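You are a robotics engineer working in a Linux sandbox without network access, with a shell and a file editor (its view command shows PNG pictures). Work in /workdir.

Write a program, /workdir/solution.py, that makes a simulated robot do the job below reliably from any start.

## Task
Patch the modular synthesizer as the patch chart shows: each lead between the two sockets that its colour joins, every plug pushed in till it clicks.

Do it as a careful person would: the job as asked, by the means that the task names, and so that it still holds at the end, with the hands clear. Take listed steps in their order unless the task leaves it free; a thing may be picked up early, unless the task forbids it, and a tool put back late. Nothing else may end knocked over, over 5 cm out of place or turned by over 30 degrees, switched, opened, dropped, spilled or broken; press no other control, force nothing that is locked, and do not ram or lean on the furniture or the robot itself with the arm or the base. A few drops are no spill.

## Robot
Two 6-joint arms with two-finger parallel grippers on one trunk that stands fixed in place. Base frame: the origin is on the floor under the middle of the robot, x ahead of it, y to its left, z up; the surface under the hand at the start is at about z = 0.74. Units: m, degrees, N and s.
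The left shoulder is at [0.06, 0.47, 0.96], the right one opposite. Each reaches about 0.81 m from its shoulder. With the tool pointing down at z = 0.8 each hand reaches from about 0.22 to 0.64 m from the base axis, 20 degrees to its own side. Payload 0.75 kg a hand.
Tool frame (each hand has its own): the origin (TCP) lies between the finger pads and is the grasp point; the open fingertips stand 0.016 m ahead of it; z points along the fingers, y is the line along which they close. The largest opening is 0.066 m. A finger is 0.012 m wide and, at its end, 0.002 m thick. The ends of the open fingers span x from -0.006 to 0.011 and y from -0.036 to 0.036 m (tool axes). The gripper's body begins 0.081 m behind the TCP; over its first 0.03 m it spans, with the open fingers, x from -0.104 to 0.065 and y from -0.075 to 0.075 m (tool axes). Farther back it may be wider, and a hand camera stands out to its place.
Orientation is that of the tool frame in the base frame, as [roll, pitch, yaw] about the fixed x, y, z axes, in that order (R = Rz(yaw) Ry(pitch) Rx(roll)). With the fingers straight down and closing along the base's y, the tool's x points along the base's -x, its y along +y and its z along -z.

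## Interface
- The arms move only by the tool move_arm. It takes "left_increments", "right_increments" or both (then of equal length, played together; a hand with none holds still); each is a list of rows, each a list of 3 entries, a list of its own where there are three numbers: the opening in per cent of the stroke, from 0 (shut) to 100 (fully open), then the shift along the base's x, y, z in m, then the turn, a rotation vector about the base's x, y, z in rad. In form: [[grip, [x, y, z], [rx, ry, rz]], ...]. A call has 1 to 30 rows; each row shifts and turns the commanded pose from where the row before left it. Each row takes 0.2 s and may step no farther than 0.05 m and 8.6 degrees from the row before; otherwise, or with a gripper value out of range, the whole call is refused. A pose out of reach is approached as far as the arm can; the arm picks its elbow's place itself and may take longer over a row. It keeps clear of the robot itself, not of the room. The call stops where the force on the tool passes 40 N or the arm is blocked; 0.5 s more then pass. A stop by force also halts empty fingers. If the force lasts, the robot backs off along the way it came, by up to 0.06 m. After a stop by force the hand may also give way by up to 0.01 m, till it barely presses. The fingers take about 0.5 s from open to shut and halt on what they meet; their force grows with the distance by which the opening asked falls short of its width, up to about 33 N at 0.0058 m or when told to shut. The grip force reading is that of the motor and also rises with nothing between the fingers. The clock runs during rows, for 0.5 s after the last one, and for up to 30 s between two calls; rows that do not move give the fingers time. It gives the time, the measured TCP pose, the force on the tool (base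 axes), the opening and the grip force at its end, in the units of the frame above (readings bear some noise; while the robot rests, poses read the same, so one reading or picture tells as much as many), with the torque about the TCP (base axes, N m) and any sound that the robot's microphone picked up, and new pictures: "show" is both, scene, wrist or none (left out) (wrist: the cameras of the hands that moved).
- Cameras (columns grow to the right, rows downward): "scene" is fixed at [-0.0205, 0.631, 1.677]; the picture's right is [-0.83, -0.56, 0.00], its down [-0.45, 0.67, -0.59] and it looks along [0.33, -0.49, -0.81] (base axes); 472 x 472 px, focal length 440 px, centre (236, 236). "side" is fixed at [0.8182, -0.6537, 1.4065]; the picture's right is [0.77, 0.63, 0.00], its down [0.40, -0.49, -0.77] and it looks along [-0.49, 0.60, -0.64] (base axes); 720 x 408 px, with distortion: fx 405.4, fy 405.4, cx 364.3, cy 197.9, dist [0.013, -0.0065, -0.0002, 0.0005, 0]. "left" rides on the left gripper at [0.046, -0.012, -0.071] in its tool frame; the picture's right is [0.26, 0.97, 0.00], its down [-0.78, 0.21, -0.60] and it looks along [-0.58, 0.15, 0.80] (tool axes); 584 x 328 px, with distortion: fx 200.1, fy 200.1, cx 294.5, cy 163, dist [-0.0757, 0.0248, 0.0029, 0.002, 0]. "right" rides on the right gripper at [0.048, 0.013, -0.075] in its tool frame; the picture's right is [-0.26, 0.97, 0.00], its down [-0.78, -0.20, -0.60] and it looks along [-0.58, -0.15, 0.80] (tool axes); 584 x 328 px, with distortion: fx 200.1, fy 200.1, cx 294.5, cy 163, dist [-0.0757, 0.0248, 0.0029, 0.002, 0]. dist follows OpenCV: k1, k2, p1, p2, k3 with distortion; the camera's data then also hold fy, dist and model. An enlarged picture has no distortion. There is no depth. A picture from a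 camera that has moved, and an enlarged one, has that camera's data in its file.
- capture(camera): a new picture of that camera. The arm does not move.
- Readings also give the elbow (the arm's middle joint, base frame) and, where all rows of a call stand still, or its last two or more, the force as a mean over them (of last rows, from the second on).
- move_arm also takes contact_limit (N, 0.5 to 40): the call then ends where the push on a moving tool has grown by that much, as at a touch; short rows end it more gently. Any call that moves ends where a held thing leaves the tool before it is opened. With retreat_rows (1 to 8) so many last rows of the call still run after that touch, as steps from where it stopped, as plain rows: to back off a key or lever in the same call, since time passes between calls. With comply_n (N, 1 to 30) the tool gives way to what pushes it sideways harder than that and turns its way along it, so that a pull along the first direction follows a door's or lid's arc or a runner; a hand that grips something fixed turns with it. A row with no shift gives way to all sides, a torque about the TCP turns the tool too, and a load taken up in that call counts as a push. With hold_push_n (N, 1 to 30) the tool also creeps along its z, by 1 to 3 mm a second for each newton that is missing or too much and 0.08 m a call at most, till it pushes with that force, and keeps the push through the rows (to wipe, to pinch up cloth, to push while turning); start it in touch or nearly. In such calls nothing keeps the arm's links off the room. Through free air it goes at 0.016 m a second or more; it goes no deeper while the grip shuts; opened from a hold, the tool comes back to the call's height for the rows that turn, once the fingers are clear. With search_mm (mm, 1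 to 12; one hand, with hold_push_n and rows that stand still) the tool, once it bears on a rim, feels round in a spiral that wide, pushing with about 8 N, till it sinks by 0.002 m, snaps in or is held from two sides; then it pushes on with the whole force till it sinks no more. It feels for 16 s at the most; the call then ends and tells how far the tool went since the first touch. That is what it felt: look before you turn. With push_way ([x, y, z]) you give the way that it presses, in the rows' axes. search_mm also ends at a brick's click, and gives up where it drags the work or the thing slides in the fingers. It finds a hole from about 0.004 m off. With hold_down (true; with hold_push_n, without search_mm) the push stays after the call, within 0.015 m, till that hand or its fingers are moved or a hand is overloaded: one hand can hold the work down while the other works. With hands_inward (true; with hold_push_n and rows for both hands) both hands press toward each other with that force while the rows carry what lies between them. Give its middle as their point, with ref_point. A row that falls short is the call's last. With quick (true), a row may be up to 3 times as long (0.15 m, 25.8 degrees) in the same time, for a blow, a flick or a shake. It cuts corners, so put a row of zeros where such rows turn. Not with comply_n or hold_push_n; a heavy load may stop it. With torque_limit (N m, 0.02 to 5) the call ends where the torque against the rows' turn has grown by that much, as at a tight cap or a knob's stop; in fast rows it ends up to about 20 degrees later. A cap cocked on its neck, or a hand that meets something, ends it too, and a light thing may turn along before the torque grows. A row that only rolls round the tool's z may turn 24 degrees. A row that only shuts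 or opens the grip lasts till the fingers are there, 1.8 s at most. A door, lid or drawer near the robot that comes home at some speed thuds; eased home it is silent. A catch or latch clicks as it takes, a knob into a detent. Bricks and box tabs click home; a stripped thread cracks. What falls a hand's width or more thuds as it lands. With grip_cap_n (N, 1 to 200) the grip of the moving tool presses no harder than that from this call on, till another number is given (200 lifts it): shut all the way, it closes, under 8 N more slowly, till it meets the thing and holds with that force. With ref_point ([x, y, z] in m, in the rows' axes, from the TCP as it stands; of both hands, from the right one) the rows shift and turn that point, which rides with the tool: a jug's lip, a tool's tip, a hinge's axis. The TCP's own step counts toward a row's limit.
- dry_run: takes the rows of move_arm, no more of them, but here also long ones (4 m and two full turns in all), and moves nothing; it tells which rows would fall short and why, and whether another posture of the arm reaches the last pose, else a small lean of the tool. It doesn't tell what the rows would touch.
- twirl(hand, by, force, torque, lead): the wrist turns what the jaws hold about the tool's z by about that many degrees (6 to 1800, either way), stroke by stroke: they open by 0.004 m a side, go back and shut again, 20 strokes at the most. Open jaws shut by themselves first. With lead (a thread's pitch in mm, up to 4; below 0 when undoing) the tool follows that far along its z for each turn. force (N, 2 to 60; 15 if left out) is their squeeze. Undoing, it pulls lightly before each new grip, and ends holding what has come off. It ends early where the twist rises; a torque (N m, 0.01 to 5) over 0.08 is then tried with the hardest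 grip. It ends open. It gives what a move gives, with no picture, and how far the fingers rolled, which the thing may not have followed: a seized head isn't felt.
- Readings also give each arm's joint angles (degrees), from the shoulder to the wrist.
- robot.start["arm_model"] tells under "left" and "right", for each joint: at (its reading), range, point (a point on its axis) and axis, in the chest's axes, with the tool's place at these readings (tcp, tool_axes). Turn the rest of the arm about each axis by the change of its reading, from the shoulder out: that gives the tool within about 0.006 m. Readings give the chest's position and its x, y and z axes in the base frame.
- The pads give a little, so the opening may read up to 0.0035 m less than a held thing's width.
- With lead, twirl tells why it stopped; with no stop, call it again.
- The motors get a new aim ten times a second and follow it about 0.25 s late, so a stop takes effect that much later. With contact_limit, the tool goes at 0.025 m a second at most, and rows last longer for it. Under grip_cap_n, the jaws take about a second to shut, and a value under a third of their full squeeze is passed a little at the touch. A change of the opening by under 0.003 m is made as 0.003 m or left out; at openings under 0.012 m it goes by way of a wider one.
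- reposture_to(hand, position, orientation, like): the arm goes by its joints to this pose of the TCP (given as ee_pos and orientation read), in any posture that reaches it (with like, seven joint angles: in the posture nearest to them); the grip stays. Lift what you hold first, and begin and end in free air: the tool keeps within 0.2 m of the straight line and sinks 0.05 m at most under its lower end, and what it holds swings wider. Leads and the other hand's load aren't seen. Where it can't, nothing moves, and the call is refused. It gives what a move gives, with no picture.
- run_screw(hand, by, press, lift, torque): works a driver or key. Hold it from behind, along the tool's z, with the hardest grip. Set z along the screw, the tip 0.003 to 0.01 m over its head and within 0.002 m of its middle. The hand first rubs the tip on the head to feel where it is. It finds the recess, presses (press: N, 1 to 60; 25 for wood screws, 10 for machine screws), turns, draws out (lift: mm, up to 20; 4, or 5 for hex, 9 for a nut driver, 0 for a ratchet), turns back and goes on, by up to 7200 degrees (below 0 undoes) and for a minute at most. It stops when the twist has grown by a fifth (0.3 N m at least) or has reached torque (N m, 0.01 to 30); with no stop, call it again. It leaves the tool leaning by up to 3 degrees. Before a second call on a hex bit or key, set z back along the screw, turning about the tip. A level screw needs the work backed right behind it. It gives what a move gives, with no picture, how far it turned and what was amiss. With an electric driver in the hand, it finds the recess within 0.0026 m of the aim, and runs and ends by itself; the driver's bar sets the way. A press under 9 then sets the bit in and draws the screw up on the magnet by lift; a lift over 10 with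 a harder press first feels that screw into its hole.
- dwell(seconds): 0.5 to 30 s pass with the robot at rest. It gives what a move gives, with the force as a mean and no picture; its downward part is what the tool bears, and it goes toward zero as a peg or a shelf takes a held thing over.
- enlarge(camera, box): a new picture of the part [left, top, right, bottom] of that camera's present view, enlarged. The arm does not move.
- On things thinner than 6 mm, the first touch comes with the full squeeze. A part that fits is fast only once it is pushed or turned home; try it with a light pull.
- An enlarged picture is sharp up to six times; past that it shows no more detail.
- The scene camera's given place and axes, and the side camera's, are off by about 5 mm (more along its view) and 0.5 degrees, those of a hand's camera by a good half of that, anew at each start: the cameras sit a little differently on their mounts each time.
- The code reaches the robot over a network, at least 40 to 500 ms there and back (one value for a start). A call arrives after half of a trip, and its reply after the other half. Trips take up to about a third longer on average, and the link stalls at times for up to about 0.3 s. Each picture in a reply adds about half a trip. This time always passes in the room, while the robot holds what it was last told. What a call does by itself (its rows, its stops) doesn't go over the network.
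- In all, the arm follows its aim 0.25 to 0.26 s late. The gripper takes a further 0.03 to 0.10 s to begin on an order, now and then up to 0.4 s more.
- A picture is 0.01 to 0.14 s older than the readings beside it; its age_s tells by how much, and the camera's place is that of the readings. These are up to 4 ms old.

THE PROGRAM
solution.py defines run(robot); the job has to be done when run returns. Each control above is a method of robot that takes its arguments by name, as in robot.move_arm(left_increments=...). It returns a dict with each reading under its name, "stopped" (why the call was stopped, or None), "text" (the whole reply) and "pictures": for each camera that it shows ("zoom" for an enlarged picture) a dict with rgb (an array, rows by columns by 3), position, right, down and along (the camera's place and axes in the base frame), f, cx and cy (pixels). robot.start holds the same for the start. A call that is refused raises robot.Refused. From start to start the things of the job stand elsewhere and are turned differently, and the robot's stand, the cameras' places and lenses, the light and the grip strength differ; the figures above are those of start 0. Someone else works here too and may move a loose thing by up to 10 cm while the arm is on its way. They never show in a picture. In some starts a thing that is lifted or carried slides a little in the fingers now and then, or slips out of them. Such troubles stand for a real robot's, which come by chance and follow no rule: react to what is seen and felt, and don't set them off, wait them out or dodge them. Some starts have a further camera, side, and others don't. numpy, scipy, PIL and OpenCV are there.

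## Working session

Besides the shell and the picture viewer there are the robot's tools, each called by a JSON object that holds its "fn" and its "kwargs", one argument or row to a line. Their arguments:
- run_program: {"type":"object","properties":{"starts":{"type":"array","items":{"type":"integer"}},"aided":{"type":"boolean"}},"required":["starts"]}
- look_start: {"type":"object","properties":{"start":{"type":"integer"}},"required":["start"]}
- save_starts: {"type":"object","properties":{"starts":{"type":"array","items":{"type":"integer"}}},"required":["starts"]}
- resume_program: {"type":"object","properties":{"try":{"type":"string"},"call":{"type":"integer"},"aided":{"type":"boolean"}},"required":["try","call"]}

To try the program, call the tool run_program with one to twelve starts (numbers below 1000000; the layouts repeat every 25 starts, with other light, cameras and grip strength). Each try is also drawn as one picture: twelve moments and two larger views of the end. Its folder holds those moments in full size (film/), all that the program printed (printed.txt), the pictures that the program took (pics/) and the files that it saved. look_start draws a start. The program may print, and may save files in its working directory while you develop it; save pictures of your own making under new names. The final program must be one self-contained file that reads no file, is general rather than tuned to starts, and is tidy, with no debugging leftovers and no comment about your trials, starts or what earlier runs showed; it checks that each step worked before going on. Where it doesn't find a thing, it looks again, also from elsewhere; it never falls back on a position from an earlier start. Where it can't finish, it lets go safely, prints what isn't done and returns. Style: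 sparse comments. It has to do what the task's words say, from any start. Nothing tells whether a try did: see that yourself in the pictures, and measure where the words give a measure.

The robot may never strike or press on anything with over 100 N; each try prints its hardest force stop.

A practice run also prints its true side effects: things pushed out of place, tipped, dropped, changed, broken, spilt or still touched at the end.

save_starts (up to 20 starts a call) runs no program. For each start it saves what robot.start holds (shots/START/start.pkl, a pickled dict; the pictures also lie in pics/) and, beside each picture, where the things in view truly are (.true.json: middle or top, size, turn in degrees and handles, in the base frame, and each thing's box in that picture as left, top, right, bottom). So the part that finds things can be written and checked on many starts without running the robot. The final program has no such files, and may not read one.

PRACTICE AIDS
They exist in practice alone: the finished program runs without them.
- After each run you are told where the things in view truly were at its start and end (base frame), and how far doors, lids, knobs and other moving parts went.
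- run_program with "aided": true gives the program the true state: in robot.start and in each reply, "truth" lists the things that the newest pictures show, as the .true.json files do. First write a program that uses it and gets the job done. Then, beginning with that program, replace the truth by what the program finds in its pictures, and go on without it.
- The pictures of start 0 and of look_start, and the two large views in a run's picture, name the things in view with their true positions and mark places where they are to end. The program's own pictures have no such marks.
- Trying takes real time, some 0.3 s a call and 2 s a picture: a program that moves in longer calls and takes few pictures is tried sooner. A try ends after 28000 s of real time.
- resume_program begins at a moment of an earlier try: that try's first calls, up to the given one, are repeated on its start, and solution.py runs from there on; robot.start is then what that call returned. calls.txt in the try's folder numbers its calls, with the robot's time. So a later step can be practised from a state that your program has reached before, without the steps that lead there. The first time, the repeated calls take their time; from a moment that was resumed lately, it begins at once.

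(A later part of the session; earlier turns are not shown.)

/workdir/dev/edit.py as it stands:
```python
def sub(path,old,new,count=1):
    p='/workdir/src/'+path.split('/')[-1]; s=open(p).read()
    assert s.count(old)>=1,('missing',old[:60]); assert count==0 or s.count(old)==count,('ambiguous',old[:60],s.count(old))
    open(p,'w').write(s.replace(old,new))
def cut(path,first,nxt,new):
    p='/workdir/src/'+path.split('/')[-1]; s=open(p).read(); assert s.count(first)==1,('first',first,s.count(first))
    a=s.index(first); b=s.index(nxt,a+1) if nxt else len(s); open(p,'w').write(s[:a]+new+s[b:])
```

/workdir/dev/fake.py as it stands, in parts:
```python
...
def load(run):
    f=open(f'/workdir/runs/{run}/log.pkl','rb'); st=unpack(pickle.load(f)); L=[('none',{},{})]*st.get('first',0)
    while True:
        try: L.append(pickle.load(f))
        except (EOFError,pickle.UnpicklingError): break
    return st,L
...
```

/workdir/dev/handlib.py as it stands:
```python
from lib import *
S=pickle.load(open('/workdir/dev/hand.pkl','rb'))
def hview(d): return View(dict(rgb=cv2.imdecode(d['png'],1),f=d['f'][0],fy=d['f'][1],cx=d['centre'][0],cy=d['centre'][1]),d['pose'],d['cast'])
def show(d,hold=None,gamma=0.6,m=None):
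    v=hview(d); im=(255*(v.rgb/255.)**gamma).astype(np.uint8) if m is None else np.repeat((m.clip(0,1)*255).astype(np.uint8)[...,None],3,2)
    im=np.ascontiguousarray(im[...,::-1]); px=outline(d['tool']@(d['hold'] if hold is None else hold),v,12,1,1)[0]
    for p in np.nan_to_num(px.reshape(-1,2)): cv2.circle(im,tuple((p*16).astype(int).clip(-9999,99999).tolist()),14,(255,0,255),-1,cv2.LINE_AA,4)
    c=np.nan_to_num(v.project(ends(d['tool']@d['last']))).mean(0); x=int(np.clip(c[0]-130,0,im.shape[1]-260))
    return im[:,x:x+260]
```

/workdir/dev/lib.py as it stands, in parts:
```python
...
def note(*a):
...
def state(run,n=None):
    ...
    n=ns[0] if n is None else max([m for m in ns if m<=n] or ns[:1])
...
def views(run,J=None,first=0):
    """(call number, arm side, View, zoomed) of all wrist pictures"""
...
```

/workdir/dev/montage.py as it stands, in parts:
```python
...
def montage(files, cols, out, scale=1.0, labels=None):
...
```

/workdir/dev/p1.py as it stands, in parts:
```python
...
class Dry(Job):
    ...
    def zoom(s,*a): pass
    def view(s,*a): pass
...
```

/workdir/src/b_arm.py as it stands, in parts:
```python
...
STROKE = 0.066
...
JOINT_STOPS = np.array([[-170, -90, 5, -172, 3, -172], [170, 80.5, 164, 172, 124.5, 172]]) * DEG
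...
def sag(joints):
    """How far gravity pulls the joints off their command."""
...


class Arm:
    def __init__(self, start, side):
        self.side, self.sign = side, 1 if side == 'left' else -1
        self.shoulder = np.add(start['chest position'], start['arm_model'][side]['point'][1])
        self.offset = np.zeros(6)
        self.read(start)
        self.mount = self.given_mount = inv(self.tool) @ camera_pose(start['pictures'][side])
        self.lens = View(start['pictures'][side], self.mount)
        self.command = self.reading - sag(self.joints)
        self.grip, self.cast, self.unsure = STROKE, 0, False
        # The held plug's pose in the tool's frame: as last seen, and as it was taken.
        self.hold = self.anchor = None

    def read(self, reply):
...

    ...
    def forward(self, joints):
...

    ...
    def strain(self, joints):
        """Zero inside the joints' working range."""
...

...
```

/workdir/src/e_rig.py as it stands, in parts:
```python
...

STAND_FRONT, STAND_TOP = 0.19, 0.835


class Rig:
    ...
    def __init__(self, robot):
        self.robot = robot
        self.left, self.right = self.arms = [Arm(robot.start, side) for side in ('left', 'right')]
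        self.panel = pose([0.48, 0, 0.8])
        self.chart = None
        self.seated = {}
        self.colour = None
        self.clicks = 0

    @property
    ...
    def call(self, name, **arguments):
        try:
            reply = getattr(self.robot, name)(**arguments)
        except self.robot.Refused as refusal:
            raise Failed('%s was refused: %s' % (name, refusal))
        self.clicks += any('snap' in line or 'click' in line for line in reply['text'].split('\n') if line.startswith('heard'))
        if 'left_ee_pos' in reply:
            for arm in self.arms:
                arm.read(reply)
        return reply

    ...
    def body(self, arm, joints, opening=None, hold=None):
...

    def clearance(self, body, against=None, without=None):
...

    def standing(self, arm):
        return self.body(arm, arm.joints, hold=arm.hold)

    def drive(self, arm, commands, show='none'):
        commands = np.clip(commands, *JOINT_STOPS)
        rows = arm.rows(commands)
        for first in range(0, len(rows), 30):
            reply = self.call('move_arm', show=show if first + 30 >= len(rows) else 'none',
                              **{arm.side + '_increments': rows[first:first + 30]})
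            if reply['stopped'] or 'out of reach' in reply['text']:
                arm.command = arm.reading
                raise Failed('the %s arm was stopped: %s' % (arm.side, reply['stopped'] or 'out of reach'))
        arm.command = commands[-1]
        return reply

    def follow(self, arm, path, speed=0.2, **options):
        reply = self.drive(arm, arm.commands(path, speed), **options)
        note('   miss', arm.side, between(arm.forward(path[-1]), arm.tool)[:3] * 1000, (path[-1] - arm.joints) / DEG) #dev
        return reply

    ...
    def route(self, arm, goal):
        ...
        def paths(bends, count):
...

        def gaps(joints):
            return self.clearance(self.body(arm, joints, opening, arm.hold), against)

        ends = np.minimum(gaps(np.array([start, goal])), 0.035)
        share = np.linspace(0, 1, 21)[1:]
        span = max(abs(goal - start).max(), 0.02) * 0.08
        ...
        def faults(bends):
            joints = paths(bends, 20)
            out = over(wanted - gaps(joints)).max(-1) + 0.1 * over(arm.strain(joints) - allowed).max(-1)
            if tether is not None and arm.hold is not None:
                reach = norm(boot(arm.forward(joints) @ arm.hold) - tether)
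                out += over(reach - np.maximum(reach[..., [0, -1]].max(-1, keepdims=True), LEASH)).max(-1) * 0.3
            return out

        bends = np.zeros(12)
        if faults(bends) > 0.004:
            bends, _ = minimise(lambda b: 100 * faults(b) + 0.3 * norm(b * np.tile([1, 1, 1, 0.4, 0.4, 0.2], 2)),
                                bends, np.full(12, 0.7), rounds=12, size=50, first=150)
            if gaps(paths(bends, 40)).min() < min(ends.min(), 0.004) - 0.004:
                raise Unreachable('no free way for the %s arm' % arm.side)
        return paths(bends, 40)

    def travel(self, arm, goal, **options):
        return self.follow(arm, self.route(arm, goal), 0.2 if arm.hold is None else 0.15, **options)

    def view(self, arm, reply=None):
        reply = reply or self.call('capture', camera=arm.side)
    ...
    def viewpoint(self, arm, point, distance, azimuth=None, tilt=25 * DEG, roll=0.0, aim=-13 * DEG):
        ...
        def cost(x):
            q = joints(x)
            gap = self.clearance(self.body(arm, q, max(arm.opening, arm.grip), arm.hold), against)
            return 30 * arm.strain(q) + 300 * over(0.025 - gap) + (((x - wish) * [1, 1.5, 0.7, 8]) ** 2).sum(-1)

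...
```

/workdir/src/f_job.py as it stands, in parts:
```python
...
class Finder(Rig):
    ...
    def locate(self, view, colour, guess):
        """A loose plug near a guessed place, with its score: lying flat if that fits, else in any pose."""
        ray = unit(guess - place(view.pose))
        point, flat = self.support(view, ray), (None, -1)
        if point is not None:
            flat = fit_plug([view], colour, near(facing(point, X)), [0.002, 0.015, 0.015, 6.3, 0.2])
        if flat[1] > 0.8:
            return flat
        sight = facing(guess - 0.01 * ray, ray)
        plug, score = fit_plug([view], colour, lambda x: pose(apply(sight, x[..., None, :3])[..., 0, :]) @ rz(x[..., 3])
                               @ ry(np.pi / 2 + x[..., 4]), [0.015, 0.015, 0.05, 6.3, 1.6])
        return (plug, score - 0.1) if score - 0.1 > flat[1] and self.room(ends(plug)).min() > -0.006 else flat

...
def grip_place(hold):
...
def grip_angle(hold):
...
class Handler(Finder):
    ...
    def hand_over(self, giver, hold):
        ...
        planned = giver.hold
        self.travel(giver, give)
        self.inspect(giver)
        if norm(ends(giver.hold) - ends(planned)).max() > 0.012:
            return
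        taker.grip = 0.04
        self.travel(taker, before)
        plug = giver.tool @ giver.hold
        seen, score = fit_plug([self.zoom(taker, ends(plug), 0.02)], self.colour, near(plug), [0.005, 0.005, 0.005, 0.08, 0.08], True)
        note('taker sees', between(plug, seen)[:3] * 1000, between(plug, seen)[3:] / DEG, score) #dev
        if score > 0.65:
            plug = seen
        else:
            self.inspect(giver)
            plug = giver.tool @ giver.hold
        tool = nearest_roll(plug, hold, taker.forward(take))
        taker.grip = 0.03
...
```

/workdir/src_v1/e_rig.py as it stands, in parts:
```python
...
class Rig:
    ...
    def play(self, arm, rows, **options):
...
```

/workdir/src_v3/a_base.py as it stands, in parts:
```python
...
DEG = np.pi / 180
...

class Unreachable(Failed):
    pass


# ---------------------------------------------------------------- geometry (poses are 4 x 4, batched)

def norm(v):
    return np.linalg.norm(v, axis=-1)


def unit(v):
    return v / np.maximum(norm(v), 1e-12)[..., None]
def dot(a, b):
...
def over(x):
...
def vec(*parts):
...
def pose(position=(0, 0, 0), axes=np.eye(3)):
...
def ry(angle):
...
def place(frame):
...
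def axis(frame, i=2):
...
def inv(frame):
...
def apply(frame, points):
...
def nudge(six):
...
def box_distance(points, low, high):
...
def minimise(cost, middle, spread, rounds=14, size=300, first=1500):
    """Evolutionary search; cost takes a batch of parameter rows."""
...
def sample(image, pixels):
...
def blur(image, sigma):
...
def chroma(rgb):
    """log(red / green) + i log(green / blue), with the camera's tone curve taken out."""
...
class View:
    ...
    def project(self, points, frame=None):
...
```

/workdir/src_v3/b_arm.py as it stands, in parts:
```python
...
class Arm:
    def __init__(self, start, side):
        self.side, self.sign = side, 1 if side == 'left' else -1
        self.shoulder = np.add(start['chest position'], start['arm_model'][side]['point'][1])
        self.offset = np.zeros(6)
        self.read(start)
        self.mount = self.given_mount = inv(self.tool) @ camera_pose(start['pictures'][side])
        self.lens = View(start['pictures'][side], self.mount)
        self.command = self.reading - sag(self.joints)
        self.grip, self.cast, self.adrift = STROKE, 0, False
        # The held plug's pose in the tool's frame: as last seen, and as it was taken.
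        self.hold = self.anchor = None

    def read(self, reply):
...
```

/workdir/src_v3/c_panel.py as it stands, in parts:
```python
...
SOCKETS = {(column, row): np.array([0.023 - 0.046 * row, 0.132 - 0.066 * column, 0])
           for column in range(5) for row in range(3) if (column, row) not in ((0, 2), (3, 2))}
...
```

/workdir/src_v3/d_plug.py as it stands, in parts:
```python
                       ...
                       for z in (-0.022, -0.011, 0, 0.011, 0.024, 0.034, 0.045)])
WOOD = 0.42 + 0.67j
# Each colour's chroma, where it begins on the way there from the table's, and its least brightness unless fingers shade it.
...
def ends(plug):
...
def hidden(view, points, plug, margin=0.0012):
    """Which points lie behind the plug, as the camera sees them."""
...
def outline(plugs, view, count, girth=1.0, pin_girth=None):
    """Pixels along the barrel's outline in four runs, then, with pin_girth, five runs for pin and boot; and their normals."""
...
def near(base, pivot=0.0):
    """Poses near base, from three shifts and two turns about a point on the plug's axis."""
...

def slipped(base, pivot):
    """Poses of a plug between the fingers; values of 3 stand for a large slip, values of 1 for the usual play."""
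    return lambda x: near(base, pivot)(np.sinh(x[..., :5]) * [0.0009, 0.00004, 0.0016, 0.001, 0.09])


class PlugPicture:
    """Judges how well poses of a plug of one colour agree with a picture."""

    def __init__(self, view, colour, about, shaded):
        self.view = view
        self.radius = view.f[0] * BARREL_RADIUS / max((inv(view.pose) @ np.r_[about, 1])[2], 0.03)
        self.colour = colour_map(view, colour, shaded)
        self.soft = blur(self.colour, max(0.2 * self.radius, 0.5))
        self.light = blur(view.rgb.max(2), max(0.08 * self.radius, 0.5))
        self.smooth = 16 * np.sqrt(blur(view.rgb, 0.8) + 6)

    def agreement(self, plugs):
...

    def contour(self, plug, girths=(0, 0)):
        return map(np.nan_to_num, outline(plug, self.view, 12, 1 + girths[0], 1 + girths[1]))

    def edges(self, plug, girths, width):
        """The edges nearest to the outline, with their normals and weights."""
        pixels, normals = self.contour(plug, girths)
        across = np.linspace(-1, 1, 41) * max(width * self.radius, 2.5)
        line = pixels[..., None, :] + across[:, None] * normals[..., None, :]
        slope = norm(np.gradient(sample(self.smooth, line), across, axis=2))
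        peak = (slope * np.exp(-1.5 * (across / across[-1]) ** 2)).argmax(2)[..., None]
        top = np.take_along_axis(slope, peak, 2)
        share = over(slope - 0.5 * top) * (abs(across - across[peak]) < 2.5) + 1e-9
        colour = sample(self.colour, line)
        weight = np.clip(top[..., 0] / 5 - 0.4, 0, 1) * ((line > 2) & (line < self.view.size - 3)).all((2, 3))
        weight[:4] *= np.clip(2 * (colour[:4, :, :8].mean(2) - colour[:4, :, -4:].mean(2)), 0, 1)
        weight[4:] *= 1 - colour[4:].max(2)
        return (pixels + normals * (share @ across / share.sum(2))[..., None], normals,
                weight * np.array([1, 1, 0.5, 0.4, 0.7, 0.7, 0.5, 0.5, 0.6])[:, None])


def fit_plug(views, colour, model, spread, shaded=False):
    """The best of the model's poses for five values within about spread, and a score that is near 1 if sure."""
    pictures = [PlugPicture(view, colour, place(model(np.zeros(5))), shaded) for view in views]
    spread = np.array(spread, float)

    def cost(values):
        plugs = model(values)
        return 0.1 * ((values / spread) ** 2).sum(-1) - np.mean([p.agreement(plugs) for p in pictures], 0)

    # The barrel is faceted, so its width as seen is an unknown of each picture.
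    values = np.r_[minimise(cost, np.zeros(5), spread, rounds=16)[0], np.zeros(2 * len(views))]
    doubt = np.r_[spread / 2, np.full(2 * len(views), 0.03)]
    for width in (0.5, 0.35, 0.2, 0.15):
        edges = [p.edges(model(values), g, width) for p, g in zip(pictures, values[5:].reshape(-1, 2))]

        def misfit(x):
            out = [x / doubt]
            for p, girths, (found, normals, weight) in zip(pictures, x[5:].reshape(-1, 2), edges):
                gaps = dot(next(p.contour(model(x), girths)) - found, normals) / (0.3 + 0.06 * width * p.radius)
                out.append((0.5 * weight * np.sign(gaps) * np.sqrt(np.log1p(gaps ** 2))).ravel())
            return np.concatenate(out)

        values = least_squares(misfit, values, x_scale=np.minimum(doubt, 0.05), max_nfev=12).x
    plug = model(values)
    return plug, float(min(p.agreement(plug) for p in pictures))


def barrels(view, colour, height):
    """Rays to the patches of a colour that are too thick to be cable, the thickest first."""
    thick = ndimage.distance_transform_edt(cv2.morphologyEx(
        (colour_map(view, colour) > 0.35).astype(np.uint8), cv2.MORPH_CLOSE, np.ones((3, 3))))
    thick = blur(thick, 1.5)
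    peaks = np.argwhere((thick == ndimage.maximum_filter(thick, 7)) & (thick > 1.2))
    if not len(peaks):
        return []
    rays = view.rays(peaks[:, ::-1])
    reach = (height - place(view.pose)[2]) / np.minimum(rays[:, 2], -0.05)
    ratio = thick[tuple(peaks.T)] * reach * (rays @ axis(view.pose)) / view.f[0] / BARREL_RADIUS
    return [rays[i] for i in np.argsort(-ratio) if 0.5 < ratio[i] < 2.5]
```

```bash
cd /workdir; cp -r src src_v4; cd dev; nproc; python3 - <<'E'
from edit import *
f='d_plug.py'
sub(f,'''    def contour(self, plug, girths=(0, 0)):''','''    def crispness(self, plugs):
        """The share of the outline that lies on edges, of whatever colour."""
        pixels, normals = outline(plugs, self.view, 5, 1, 1)
        step = max(0.14 * self.radius, 1.2)
        samples = [sample(self.smooth, pixels + k * step * normals) for k in (-2.5, -1, 1, 2.5)]
        inner, edge, outer = norm(np.diff(samples, axis=0))
        return (over(edge - np.maximum(inner, outer) / 2) / (edge + 12)).mean(-1) @ RUN_WEIGHTS / RUN_WEIGHTS.sum()

    def score(self, plugs):
        return self.agreement(plugs) + self.shaded * 2 * (self.crispness(plugs) - 0.25)

    def contour(self, plug, girths=(0, 0)):''')
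sub(f,'''        self.view = view
        self.radius''','''        self.view, self.shaded = view, shaded
        self.radius''')
sub(f,"weight[:4] *= np.clip(2 * (colour[:4, :, :8].mean(2) - colour[:4, :, -4:].mean(2)), 0, 1)","weight[:4] *= np.clip(2 * (colour[:4, :, :8].mean(2) - colour[:4, :, -4:].mean(2)), 0.4 * self.shaded, 1)")
sub(f,'''        return (pixels + normals * (share @ across / share.sum(2))[..., None], normals,
                weight * np.array([1, 1, 0.5, 0.4, 0.7, 0.7, 0.5, 0.5, 0.6])[:, None])''','''        return pixels + normals * (share @ across / share.sum(2))[..., None], normals, weight * RUN_WEIGHTS[:, None]''')
sub(f,"WOOD = 0.42","RUN_WEIGHTS = np.array([1, 1, 0.5, 0.4, 0.7, 0.7, 0.5, 0.5, 0.6])\nWOOD = 0.42")
sub(f,"np.mean([p.agreement(plugs) for p in pictures], 0)","np.mean([p.score(plugs) for p in pictures], 0)")
sub(f,"float(min(p.agreement(plug) for p in pictures))","float(min(p.score(plug) for p in pictures))")
E
cat > th.py <<'E'
from handlib import *
from multiprocessing import Pool
import time
def one(d):
    v=hview(d); t=time.process_time()
    plug,score=fit_plug([v],d['colour'],slipped(d['tool']@d['anchor'],grip_place(d['anchor'])),np.full(5,3.0),True)
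    P=PlugPicture(v,d['colour'],place(plug),True)
    return inv(d['tool'])@plug,score,float(P.agreement(plug)),float(P.crispness(plug)),time.process_time()-t
if __name__=='__main__':
    idx=[i for i,d in enumerate(S) if d['score']<0.9 or i%4==0]
    with Pool(4) as p: R=p.map(one,[S[i] for i in idx])
    pickle.dump(dict(zip(idx,R)),open('th.pkl','wb'))
    A=np.array([r[1:] for r in R]); print(len(R),'pcts',np.percentile(A,[2,10,50,90],0))
    diff=np.array([norm(ends(r[0])-ends(S[i]['hold'])).max() for i,r in zip(idx,R)])*1000
    print('diff',np.percentile(diff,[50,90,95]))
    T=[(i,r,x) for i,r,x in zip(idx,R,diff) if (x>2.5 or r[1]<0.7) and S[i]['run'][-2:]!='32']; print(len(T))
    T=T[::len(T)//28+1]
    montage([show(S[i],r[0]) for i,r,x in T],7,'/workdir/view/m1.png',0.85,['%s %d %.1f c%.2f d%.0f'%(S[i]['run'][-2:],S[i]['n'],r[1],r[3],x) for i,r,x in T])
E
time OMP_NUM_THREADS=1 python3 th.py
```

```text
2
340 pcts [[0.62 0.3  0.34 0.26]
 [1.11 0.67 0.42 0.28]
 [1.47 0.92 0.54 0.33]
 [1.84 1.1  0.66 0.36]]
diff [ 0.22  8.53 32.79]
59
real	0m57.976s
user	1m51.527s
sys	0m1.882s
```

View /workdir/view/m1.png

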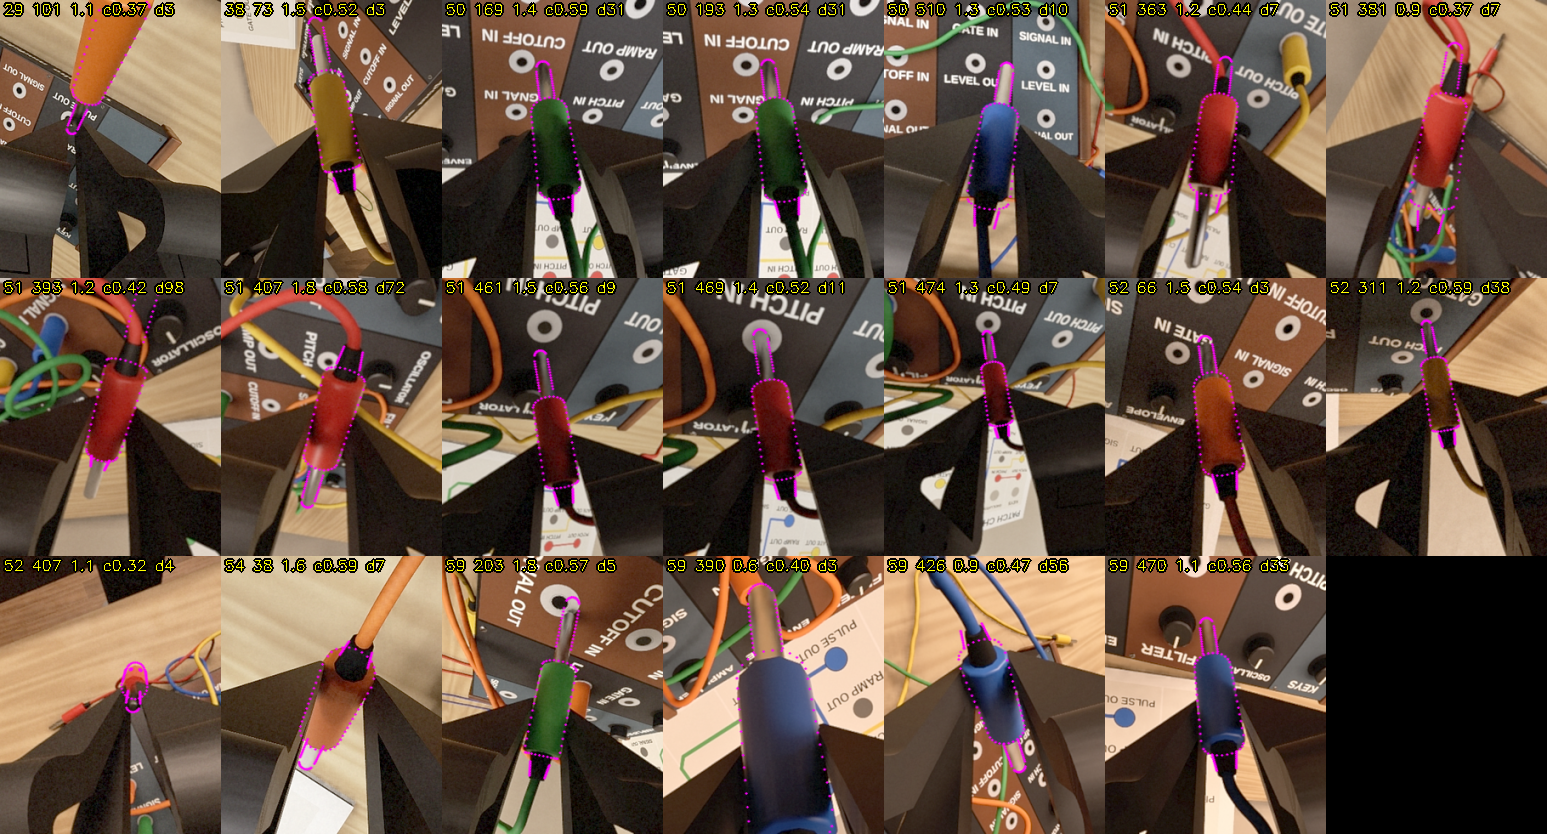

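```bash
cd /workdir/dev; python3 - <<'E'
from edit import *
f='d_plug.py'
cut(f,'def fit_plug(','def barrels(','''def fit_plug(view, colour, model, spread, shaded=False):
    """The best of the model's poses for five values within about spread, and a score that is 1 or more if sure."""
    picture, spread = PlugPicture(view, colour, place(model(np.zeros(5))), shaded), np.array(spread, float)
    values = minimise(lambda x: 0.1 * ((x / spread) ** 2).sum(-1) - picture.score(model(x)), np.zeros(5), spread, rounds=16)[0]
    # The barrel is faceted, so its width as seen is an unknown as well.
    values, doubt = np.r_[values, 0, 0], np.r_[spread / 2, 0.03, 0.03]
    for width in (0.5, 0.35, 0.2, 0.15)[shaded:]:
        found, normals, weight = picture.edges(model(values), values[5:], width)

        def misfit(x):
            gaps = dot(next(picture.contour(model(x), x[5:])) - found, normals) / (0.3 + 0.06 * width * picture.radius)
            return np.r_[x / doubt, (0.5 * weight * np.sign(gaps) * np.sqrt(np.log1p(gaps ** 2))).ravel()]

        values = least_squares(misfit, values, x_scale=np.minimum(doubt, 0.05), max_nfev=12).x
    return model(values), float(picture.score(model(values)))


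''')
s=open('/workdir/src/f_job.py').read().replace('fit_plug([view],','fit_plug(view,').replace('fit_plug([self.zoom(taker, ends(plug), 0.02)],','fit_plug(self.zoom(taker, ends(plug), 0.02),')
open('/workdir/src/f_job.py','w').write(s)
E
cat > mkhand2.py <<'E'
from handlib import *
runs={}
for d in S:
    if d['run'] not in runs: runs={d['run']:load(d['run'])[1]}
    r=runs[d['run']][d['n']-1][2]
    T=[t for t in r.get('truth') or [] if t['name']==d['colour']+' synthesizer plug']
    T=[t for t in T if norm(np.array(t['centre'])-place(d['tool']))<0.06]
    d['truth']=min(T,key=lambda t:norm(np.array(t['centre'])-place(d['tool']))) if T else None
pickle.dump(S,open('hand.pkl','wb')); print(sum(d['truth'] is not None for d in S))
E
python3 mkhand2.py
cat > th.py <<'E'
from handlib import *
from multiprocessing import Pool
import time
def flat(h): return pose(place(h)*[1,0,1])@ry(grip_angle(h))
def one(run):
    out={}; last={}
    for i,d in enumerate(S):
        if d['run']!=run: continue
        key=(d['side'],d['anchor'].tobytes()); h=last.get(key,d['anchor']); v=hview(d)
        model=slipped(d['tool']@flat(h),grip_place(h)); F=[]
        for spread,pen in SPREADS:
            plug,score=fit_plug(v,d['colour'],model,spread,True); F.append((score-pen,len(F),plug))
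            if max(F)[0]>GOOD[len(F)-1]: break
        score,which,plug=max(F); h=inv(d['tool'])@plug
        if score>0.8: last[key]=h
        out[i]=(h,score,which,[f[0] for f in F])
    return out
SPREADS=[(np.full(5,1.5),0),(np.full(5,3.0),0.1),([2.5,2,2.5,2,4.3],0.15)]; GOOD=[9,1.45,9]
def errors(H):
    E={}
    for run in sorted({d['run'] for d in S}):
        for side in('left','right'):
            I=[i for i in H if S[i]['run']==run and S[i]['side']==side and S[i]['truth']]
            if len(I)<5: continue
            P=np.array([apply(S[i]['tool']@H[i],[[0,0,0.00975]])[0] for i in I]); Q=np.array([S[i]['truth']['centre'] for i in I]); c=P.mean(0)
            f=lambda x:(apply(nudge(x),P-c)+c-Q)
            x=least_squares(lambda x:np.r_[f(x).ravel()/0.0007,x[3:]/0.03],np.r_[np.median(Q-P,0),0,0,0],loss='cauchy').x
            for i,e in zip(I,f(x)): E[i]=norm(e)*1000
    return E
if __name__=='__main__':
    R={}
    with Pool(2) as p:
        for o in p.map(one,sorted({d['run'] for d in S if d['run'][:3]=='018'}),1): R.update(o)
    pickle.dump(R,open('th.pkl','wb'))
    for name,H in (('old',{i:S[i]['hold'] for i in R}),('new',{i:R[i][0] for i in R})):
        E=errors(H); e=np.array(list(E.values())); print(name,len(e),np.percentile(e,[50,90,95,99]),(e>2.5).sum(),(e>5).sum())
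    print('scores',np.percentile([r[1] for r in R.values()],[1,2,5,10,50]),np.bincount([r[2] for r in R.values()]))
    T=[i for i in E if E[i]>2.5 or R[i][1]<0.9]; print(len(T)); T=T[::len(T)//28+1]
    montage([show(S[i],R[i][0]) for i in T],7,'/workdir/view/m1.png',0.85,['%s %d %.1f w%d e%.0f'%(S[i]['run'][-2:],S[i]['n'],R[i][1],R[i][2],E[i]) for i in T])
E
time OMP_NUM_THREADS=1 python3 th.py
```

```text
884
old 780 [ 1.04  2.53  5.1  17.53] 80 41
new 780 [ 0.98  1.99  2.52 14.25] 42 16
scores [0.9  1.04 1.17 1.26 1.6 ] [750  27   3]
49
real	3m53.540s
user	6m45.113s
sys	0m8.260s
```

View /workdir/view/m1.png

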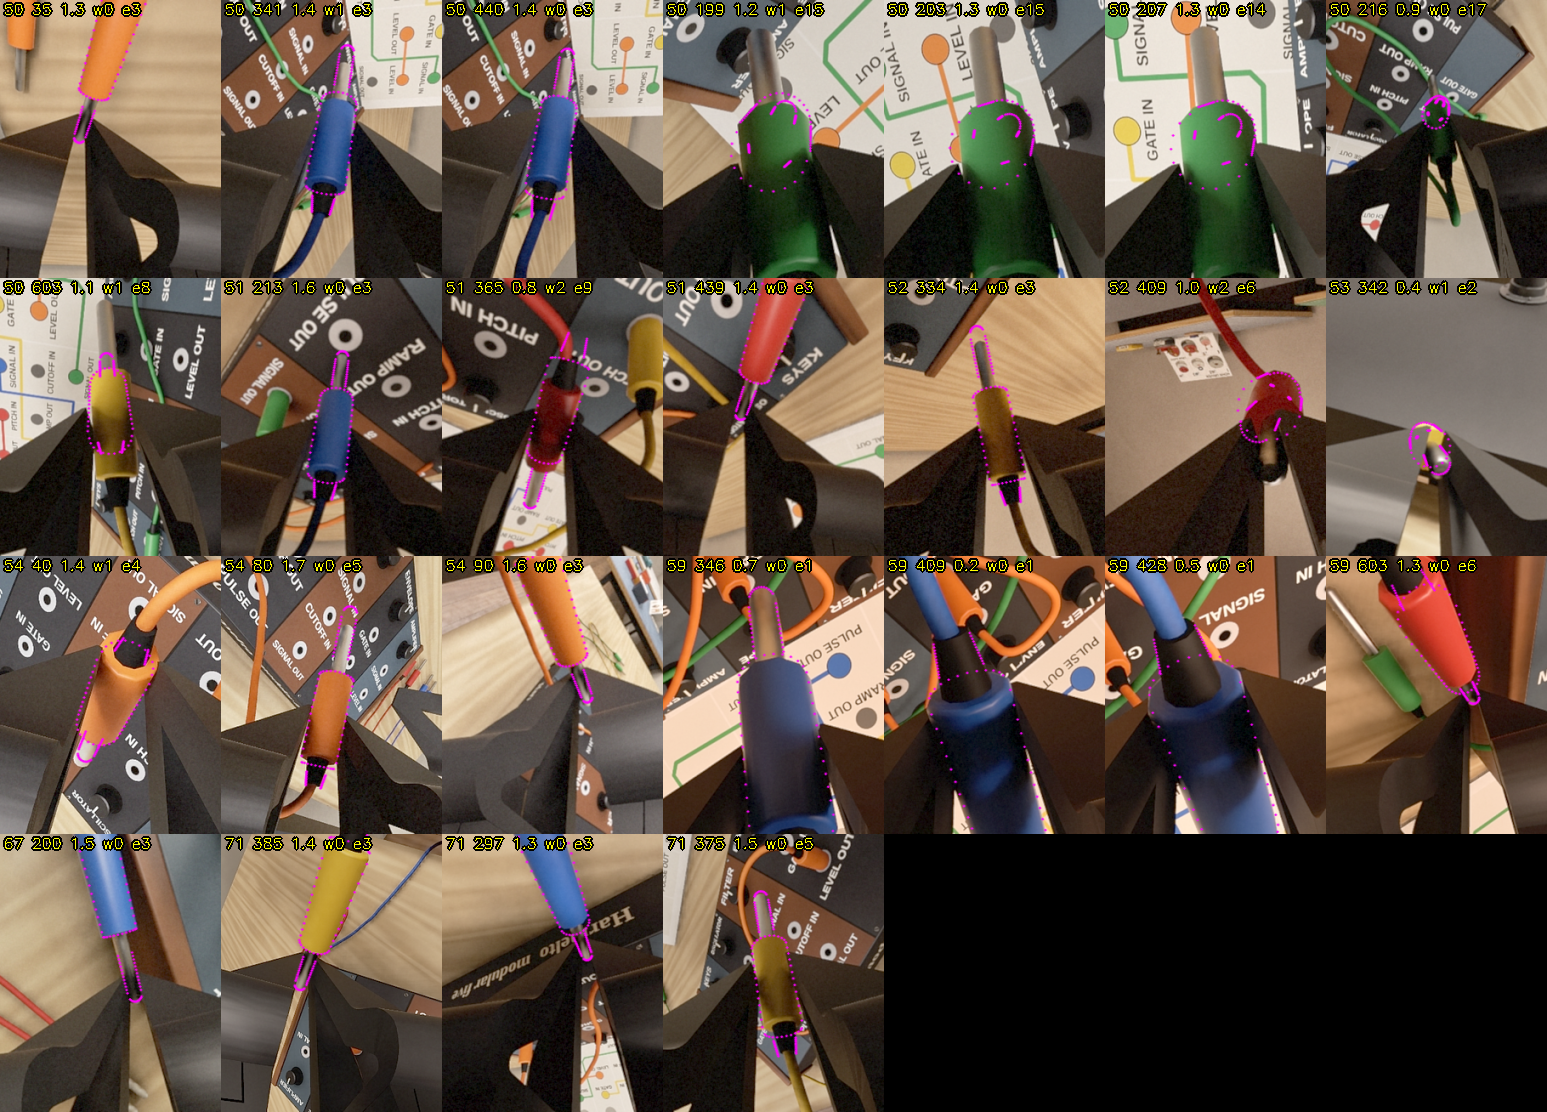

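```bash
cd /workdir/dev; python3 - <<'E'
from edit import *
f='d_plug.py'
sub(f,'''        return self.agreement(plugs) + self.shaded * 2 * (self.crispness(plugs) - 0.25)''','''        if not self.shaded:
            return self.agreement(plugs)
        # Seen end on, any bright patch would fit.
        end_on = over(abs(dot(unit(place(plugs) - place(self.view.pose)), axis(plugs))) - 0.9)
        return self.agreement(plugs) + 2 * (self.crispness(plugs) - 0.25) - 5 * end_on''')
E
cat > th2.py <<'E'
from th import *
R=pickle.load(open('th.pkl','rb')); E0=errors({i:R[i][0] for i in R})
I=[i for i in R if E0.get(i,99)<7 and grip_place(R[i][0])<0.01 and 0<grip_angle(R[i][0])<1]
def refine(a):
    i,sy,sr,sg=a; d=S[i]; v=hview(d); h=R[i][0]; model=near(d['tool']@flat(h),grip_place(h))
    picture=PlugPicture(v,d['colour'],place(d['tool']@h),True); values=np.zeros(7); doubt=np.array([0.002,sy,0.003,sr,0.15,sg,sg])
    for width in (0.35,0.2,0.15):
        found, normals, weight = picture.edges(model(values), values[5:], width)
        def misfit(x):
            gaps = dot(next(picture.contour(model(x), x[5:])) - found, normals) / (0.3 + 0.06 * width * picture.radius)
            return np.r_[x / doubt, (0.5 * weight * np.sign(gaps) * np.sqrt(np.log1p(gaps ** 2))).ravel()]
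        values = least_squares(misfit, values, x_scale=doubt, max_nfev=8).x
    return inv(d['tool'])@model(values)
if __name__=='__main__':
    with Pool(2) as p:
        for sy,sr,sg in ((0.00003,0.0008,0.03),(0.0001,0.002,0.03),(0.0003,0.006,0.03),(0.0006,0.015,0.03),(0.0003,0.006,0.015)):
            H=dict(zip(I,p.map(refine,[(i,sy,sr,sg) for i in I]))); E=errors(H); e=np.array(list(E.values()))
            ang=np.array([abs(np.arccos(-axis(S[i]['tool']@H[i])[2])/DEG-S[i]['truth']['tilt']) for i in E if S[i]['truth'].get('tilt',90)<30])
            print(sy,sr,sg,len(e),np.percentile(e,[50,90,95,99]),(e>2).sum(),(e>3).sum(),'tilt',np.percentile(ang,[50,90,97]),flush=True)
E
time OMP_NUM_THREADS=1 python3 th2.py
```

```text
3e-05 0.0008 0.03 448 [0.86 1.76 2.16 4.13] 30 11 tilt [0.6  2.21 5.33]
0.0001 0.002 0.03 448 [0.86 1.72 2.09 4.03] 27 10 tilt [0.57 2.21 5.54]
0.0003 0.006 0.03 448 [0.84 1.76 2.26 3.79] 35 10 tilt [0.56 2.05 5.36]
0.0006 0.015 0.03 448 [0.82 1.79 2.28 3.94] 38 12 tilt [0.49 1.71 4.5 ]
0.0003 0.006 0.015 448 [0.86 1.85 2.34 3.92] 36 11 tilt [0.59 2.17 5.53]
real	2m2.082s
user	3m50.315s
sys	0m8.955s
```

```bash
cd /workdir/dev; python3 - <<'E'
from edit import *
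sub('a_base.py','''class Unreachable(Failed):
    pass
''','''class Unreachable(Failed):
    pass


class Stopped(Failed):
    pass


class GiveUp(Exception):
    pass
''')
sub('b_arm.py','''        self.grip, self.cast, self.unsure = STROKE, 0, False
        # The held plug's pose in the tool's frame: as last seen, and as it was taken.
        self.hold = self.anchor = None
''','''        self.grip, self.cast, self.adrift = STROKE, 0, False
        # The held plug's pose in the tool's frame, and whether the last look failed to confirm it.
        self.hold, self.unsure = None, False
''')
cut('d_plug.py','def slipped(','class PlugPicture','''def slipped(base, pivot):
    """Poses of a plug between the fingers; values of 3 stand for a large slip, values of 1 for the usual play."""
    return lambda x: near(base, pivot)(np.sinh(x[..., :5]) * [0.0009, 0.00018, 0.0016, 0.005, 0.09])


''')
f='e_rig.py'
sub(f,"        self.clicks = 0\n","        self.clicks, self.time = 0, 0\n")
sub(f,'''        if 'left_ee_pos' in reply:
''','''        if 'left_ee_pos' in reply:
            self.time = reply['time']
''')
sub(f,'''    def standing(self, arm):''','''    def headroom(self, body):
        """Distance from a body to the space through which the plugged cables arch."""
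        points, radii = body
        sockets = np.array([SOCKETS[key] for key in self.seated] or [-Z])
        local = (points - place(self.panel)) @ self.panel[:3, :3]
        return (box_distance(local, sockets.min(0) - LOOP, sockets.max(0) + LOOP) - radii).min(-1)

    def standing(self, arm):''')
sub(f,"STAND_FRONT, STAND_TOP = 0.19, 0.835\n","STAND_FRONT, STAND_TOP = 0.19, 0.835\nLOOP = np.array([0.12, 0.12, 0.105])\n")
cut(f,'    def drive(','    def follow(','''    def drive(self, arm, commands, show='none', **options):
        commands = np.clip(commands, *JOINT_STOPS)
        rows = arm.rows(commands)
        for first in range(0, len(rows), 30):
            reply = self.call('move_arm', show=show if first + 30 >= len(rows) else 'none',
                              **{arm.side + '_increments': rows[first:first + 30]}, **options)
            if reply['stopped'] or 'out of reach' in reply['text']:
                for each in self.arms:
                    each.command, each.adrift = each.reading - sag(each.joints), True
                raise Stopped('the %s arm fell short: %s' % (arm.side, reply['stopped'] or 'out of reach'))
        arm.command = commands[-1]
        return reply

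    def resync(self, arm):
        """Sets the commanded pose anew, since a stop leaves it unknown."""
        command, arm.adrift = np.clip(arm.reading - sag(arm.joints), *JOINT_STOPS), False
        tool = arm.forward(command)
        self.call('reposture_to', hand=arm.side, position=place(tool).tolist(), like=list(arm.angles),
                  orientation=Rotation.from_matrix(tool[:3, :3]).as_euler('xyz', degrees=True).tolist())
        note('resync', arm.side, (arm.reading - sag(arm.joints) - command) / DEG) #dev
        arm.command = command

''')
sub(f,"(path[-1] - arm.joints) / DEG) #dev","(path[-1] - arm.joints) / DEG, arm.wrench[:3]) #dev")
sub(f,'''            return self.clearance(self.body(arm, joints, opening, arm.hold), against)

        ends = np.minimum(gaps(np.array([start, goal])), 0.035)
        share = np.linspace(0, 1, 21)[1:]''','''            body = self.body(arm, joints, opening, arm.hold)
            return vec(self.clearance(body, against), self.headroom(body))

        ends = np.minimum(gaps(np.array([start, goal])), 0.035)
        share = np.linspace(0, 1, 21)[1:, None]''')
sub(f,"out = over(wanted - gaps(joints)).max(-1) + 0.1","out = over(wanted - gaps(joints)).max(-2) @ [1, 0.4] + 0.1")
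sub(f,"if gaps(paths(bends, 40)).min() < min(ends.min(), 0.004) - 0.004:","if gaps(paths(bends, 40))[:, 0].min() < min(ends[:, 0].min(), 0.004) - 0.004:")
sub(f,'''    def travel(self, arm, goal, **options):
''','''    def travel(self, arm, goal, **options):
        if arm.adrift:
            self.resync(arm)
''')
sub(f,'''            gap = self.clearance(self.body(arm, q, max(arm.opening, arm.grip), arm.hold), against)
            return 30 * arm.strain(q) + 300 * over(0.025 - gap) + (((x - wish) * [1, 1.5, 0.7, 8]) ** 2).sum(-1)''','''            body = self.body(arm, q, max(arm.opening, arm.grip), arm.hold)
            return (30 * arm.strain(q) + 300 * over(0.025 - self.clearance(body, against)) + 50 * over(0.02 - self.headroom(body))
                    + (((x - wish) * [1, 1.5, 0.7, 8]) ** 2).sum(-1))''')
E
cat > tc.py <<'E'
from lib import *
import re
def cable_on(view, ring, plug):
    steps = vec(*np.mgrid[-0.016:0.0161:0.0008, -0.016:0.0161:0.0008], 0).reshape(-1, 3)
    steps = steps[(norm(steps) < 0.016) & ~hidden(view, place(ring) + steps, plug, 0.0018)]
    rgb = sample(blur(view.rgb, 0.8), view.project(place(ring) + steps))
    tint, band = chroma(rgb), abs(norm(steps) - 0.0062) < 0.0016
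    white = tint[band][np.argsort(-rgb[band].min(1))[:20]].mean()
    odd = tint[band & (abs(tint - white) > 0.55)]
    if len(odd) < 4: return len(odd), None, None
    cable = steps[abs(tint - complex(np.median(odd.real), np.median(odd.imag))) < 0.5, :2]
    across = np.r_[np.linalg.eigh(np.cov(cable.T))[1][:, 0], 0]
    offset = cable.mean(0) @ across[:2]
    return len(odd), across * np.sign(offset), abs(offset)
ims=[];lab=[];N=[]
for run in sorted(glob.glob('/workdir/runs/018_*')):
    run=os.path.basename(run); items={}; hold=None
    if run[-2:] in('58',): continue
    for l in open(f'/workdir/runs/{run}/notes.txt'):
        m=re.match(r'\[(\d+) \d+s\] in hand (\w+) \[(.*)\] (\S+) along',l)
        if m: hold=pose(np.array(m[3].split(),float)/1000)@ry(float(m[4])*DEG)
        m=re.match(r'\[(\d+) \d+s\] ring \[(.*?)\] (\S+) tip \[(.*)\]',l)
        if m and float(m[3])>0.1 and 8<float(m[4].split()[2])<20: items[int(m[1])]=(hold,np.array(m[4].split(),float)/1000)
    J=state(run)
    for i,s,v,z in views(run,J):
        if i in items and z:
            hold,tip=items[i]; plug=getattr(J,s).tool@hold; P=state(run,i).panel
            ring=pose(ends(plug)[1]-P[:3,:3]@tip,P[:3,:3]); n,way,off=cable_on(v,ring,plug); N.append(n)
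            if n>=1:
                im=np.ascontiguousarray((255*(v.rgb/255.)**.7).astype(np.uint8)[...,::-1]); c=v.project(place(ring)[None])[0]
                if way is not None:
                    a,b=v.project(place(ring)+np.outer([off-0.0075,0.016],way)).astype(int); cv2.arrowedLine(im,tuple(a.tolist()),tuple(b.tolist()),(255,0,255),1,cv2.LINE_AA)
                im=np.pad(im,((60,60),(60,60),(0,0))); x,y=c.astype(int); ims.append(cv2.resize(im[y:y+120,x:x+120],(240,240))); lab.append('%s %d n%d'%(run[-2:],i,n))
print(len(N),sorted(N)[-25:]); montage(ims[:21],7,'/workdir/view/m1.png',0.9,lab)
E
python3 tc.py
```

```text
100 [0, 0, 0, 0, 0, 0, 0, 0, 0, 0, 1, 1, 6, 12, 16, 24, 31, 33, 51, 53, 69, 76, 94, 110, 171]
```

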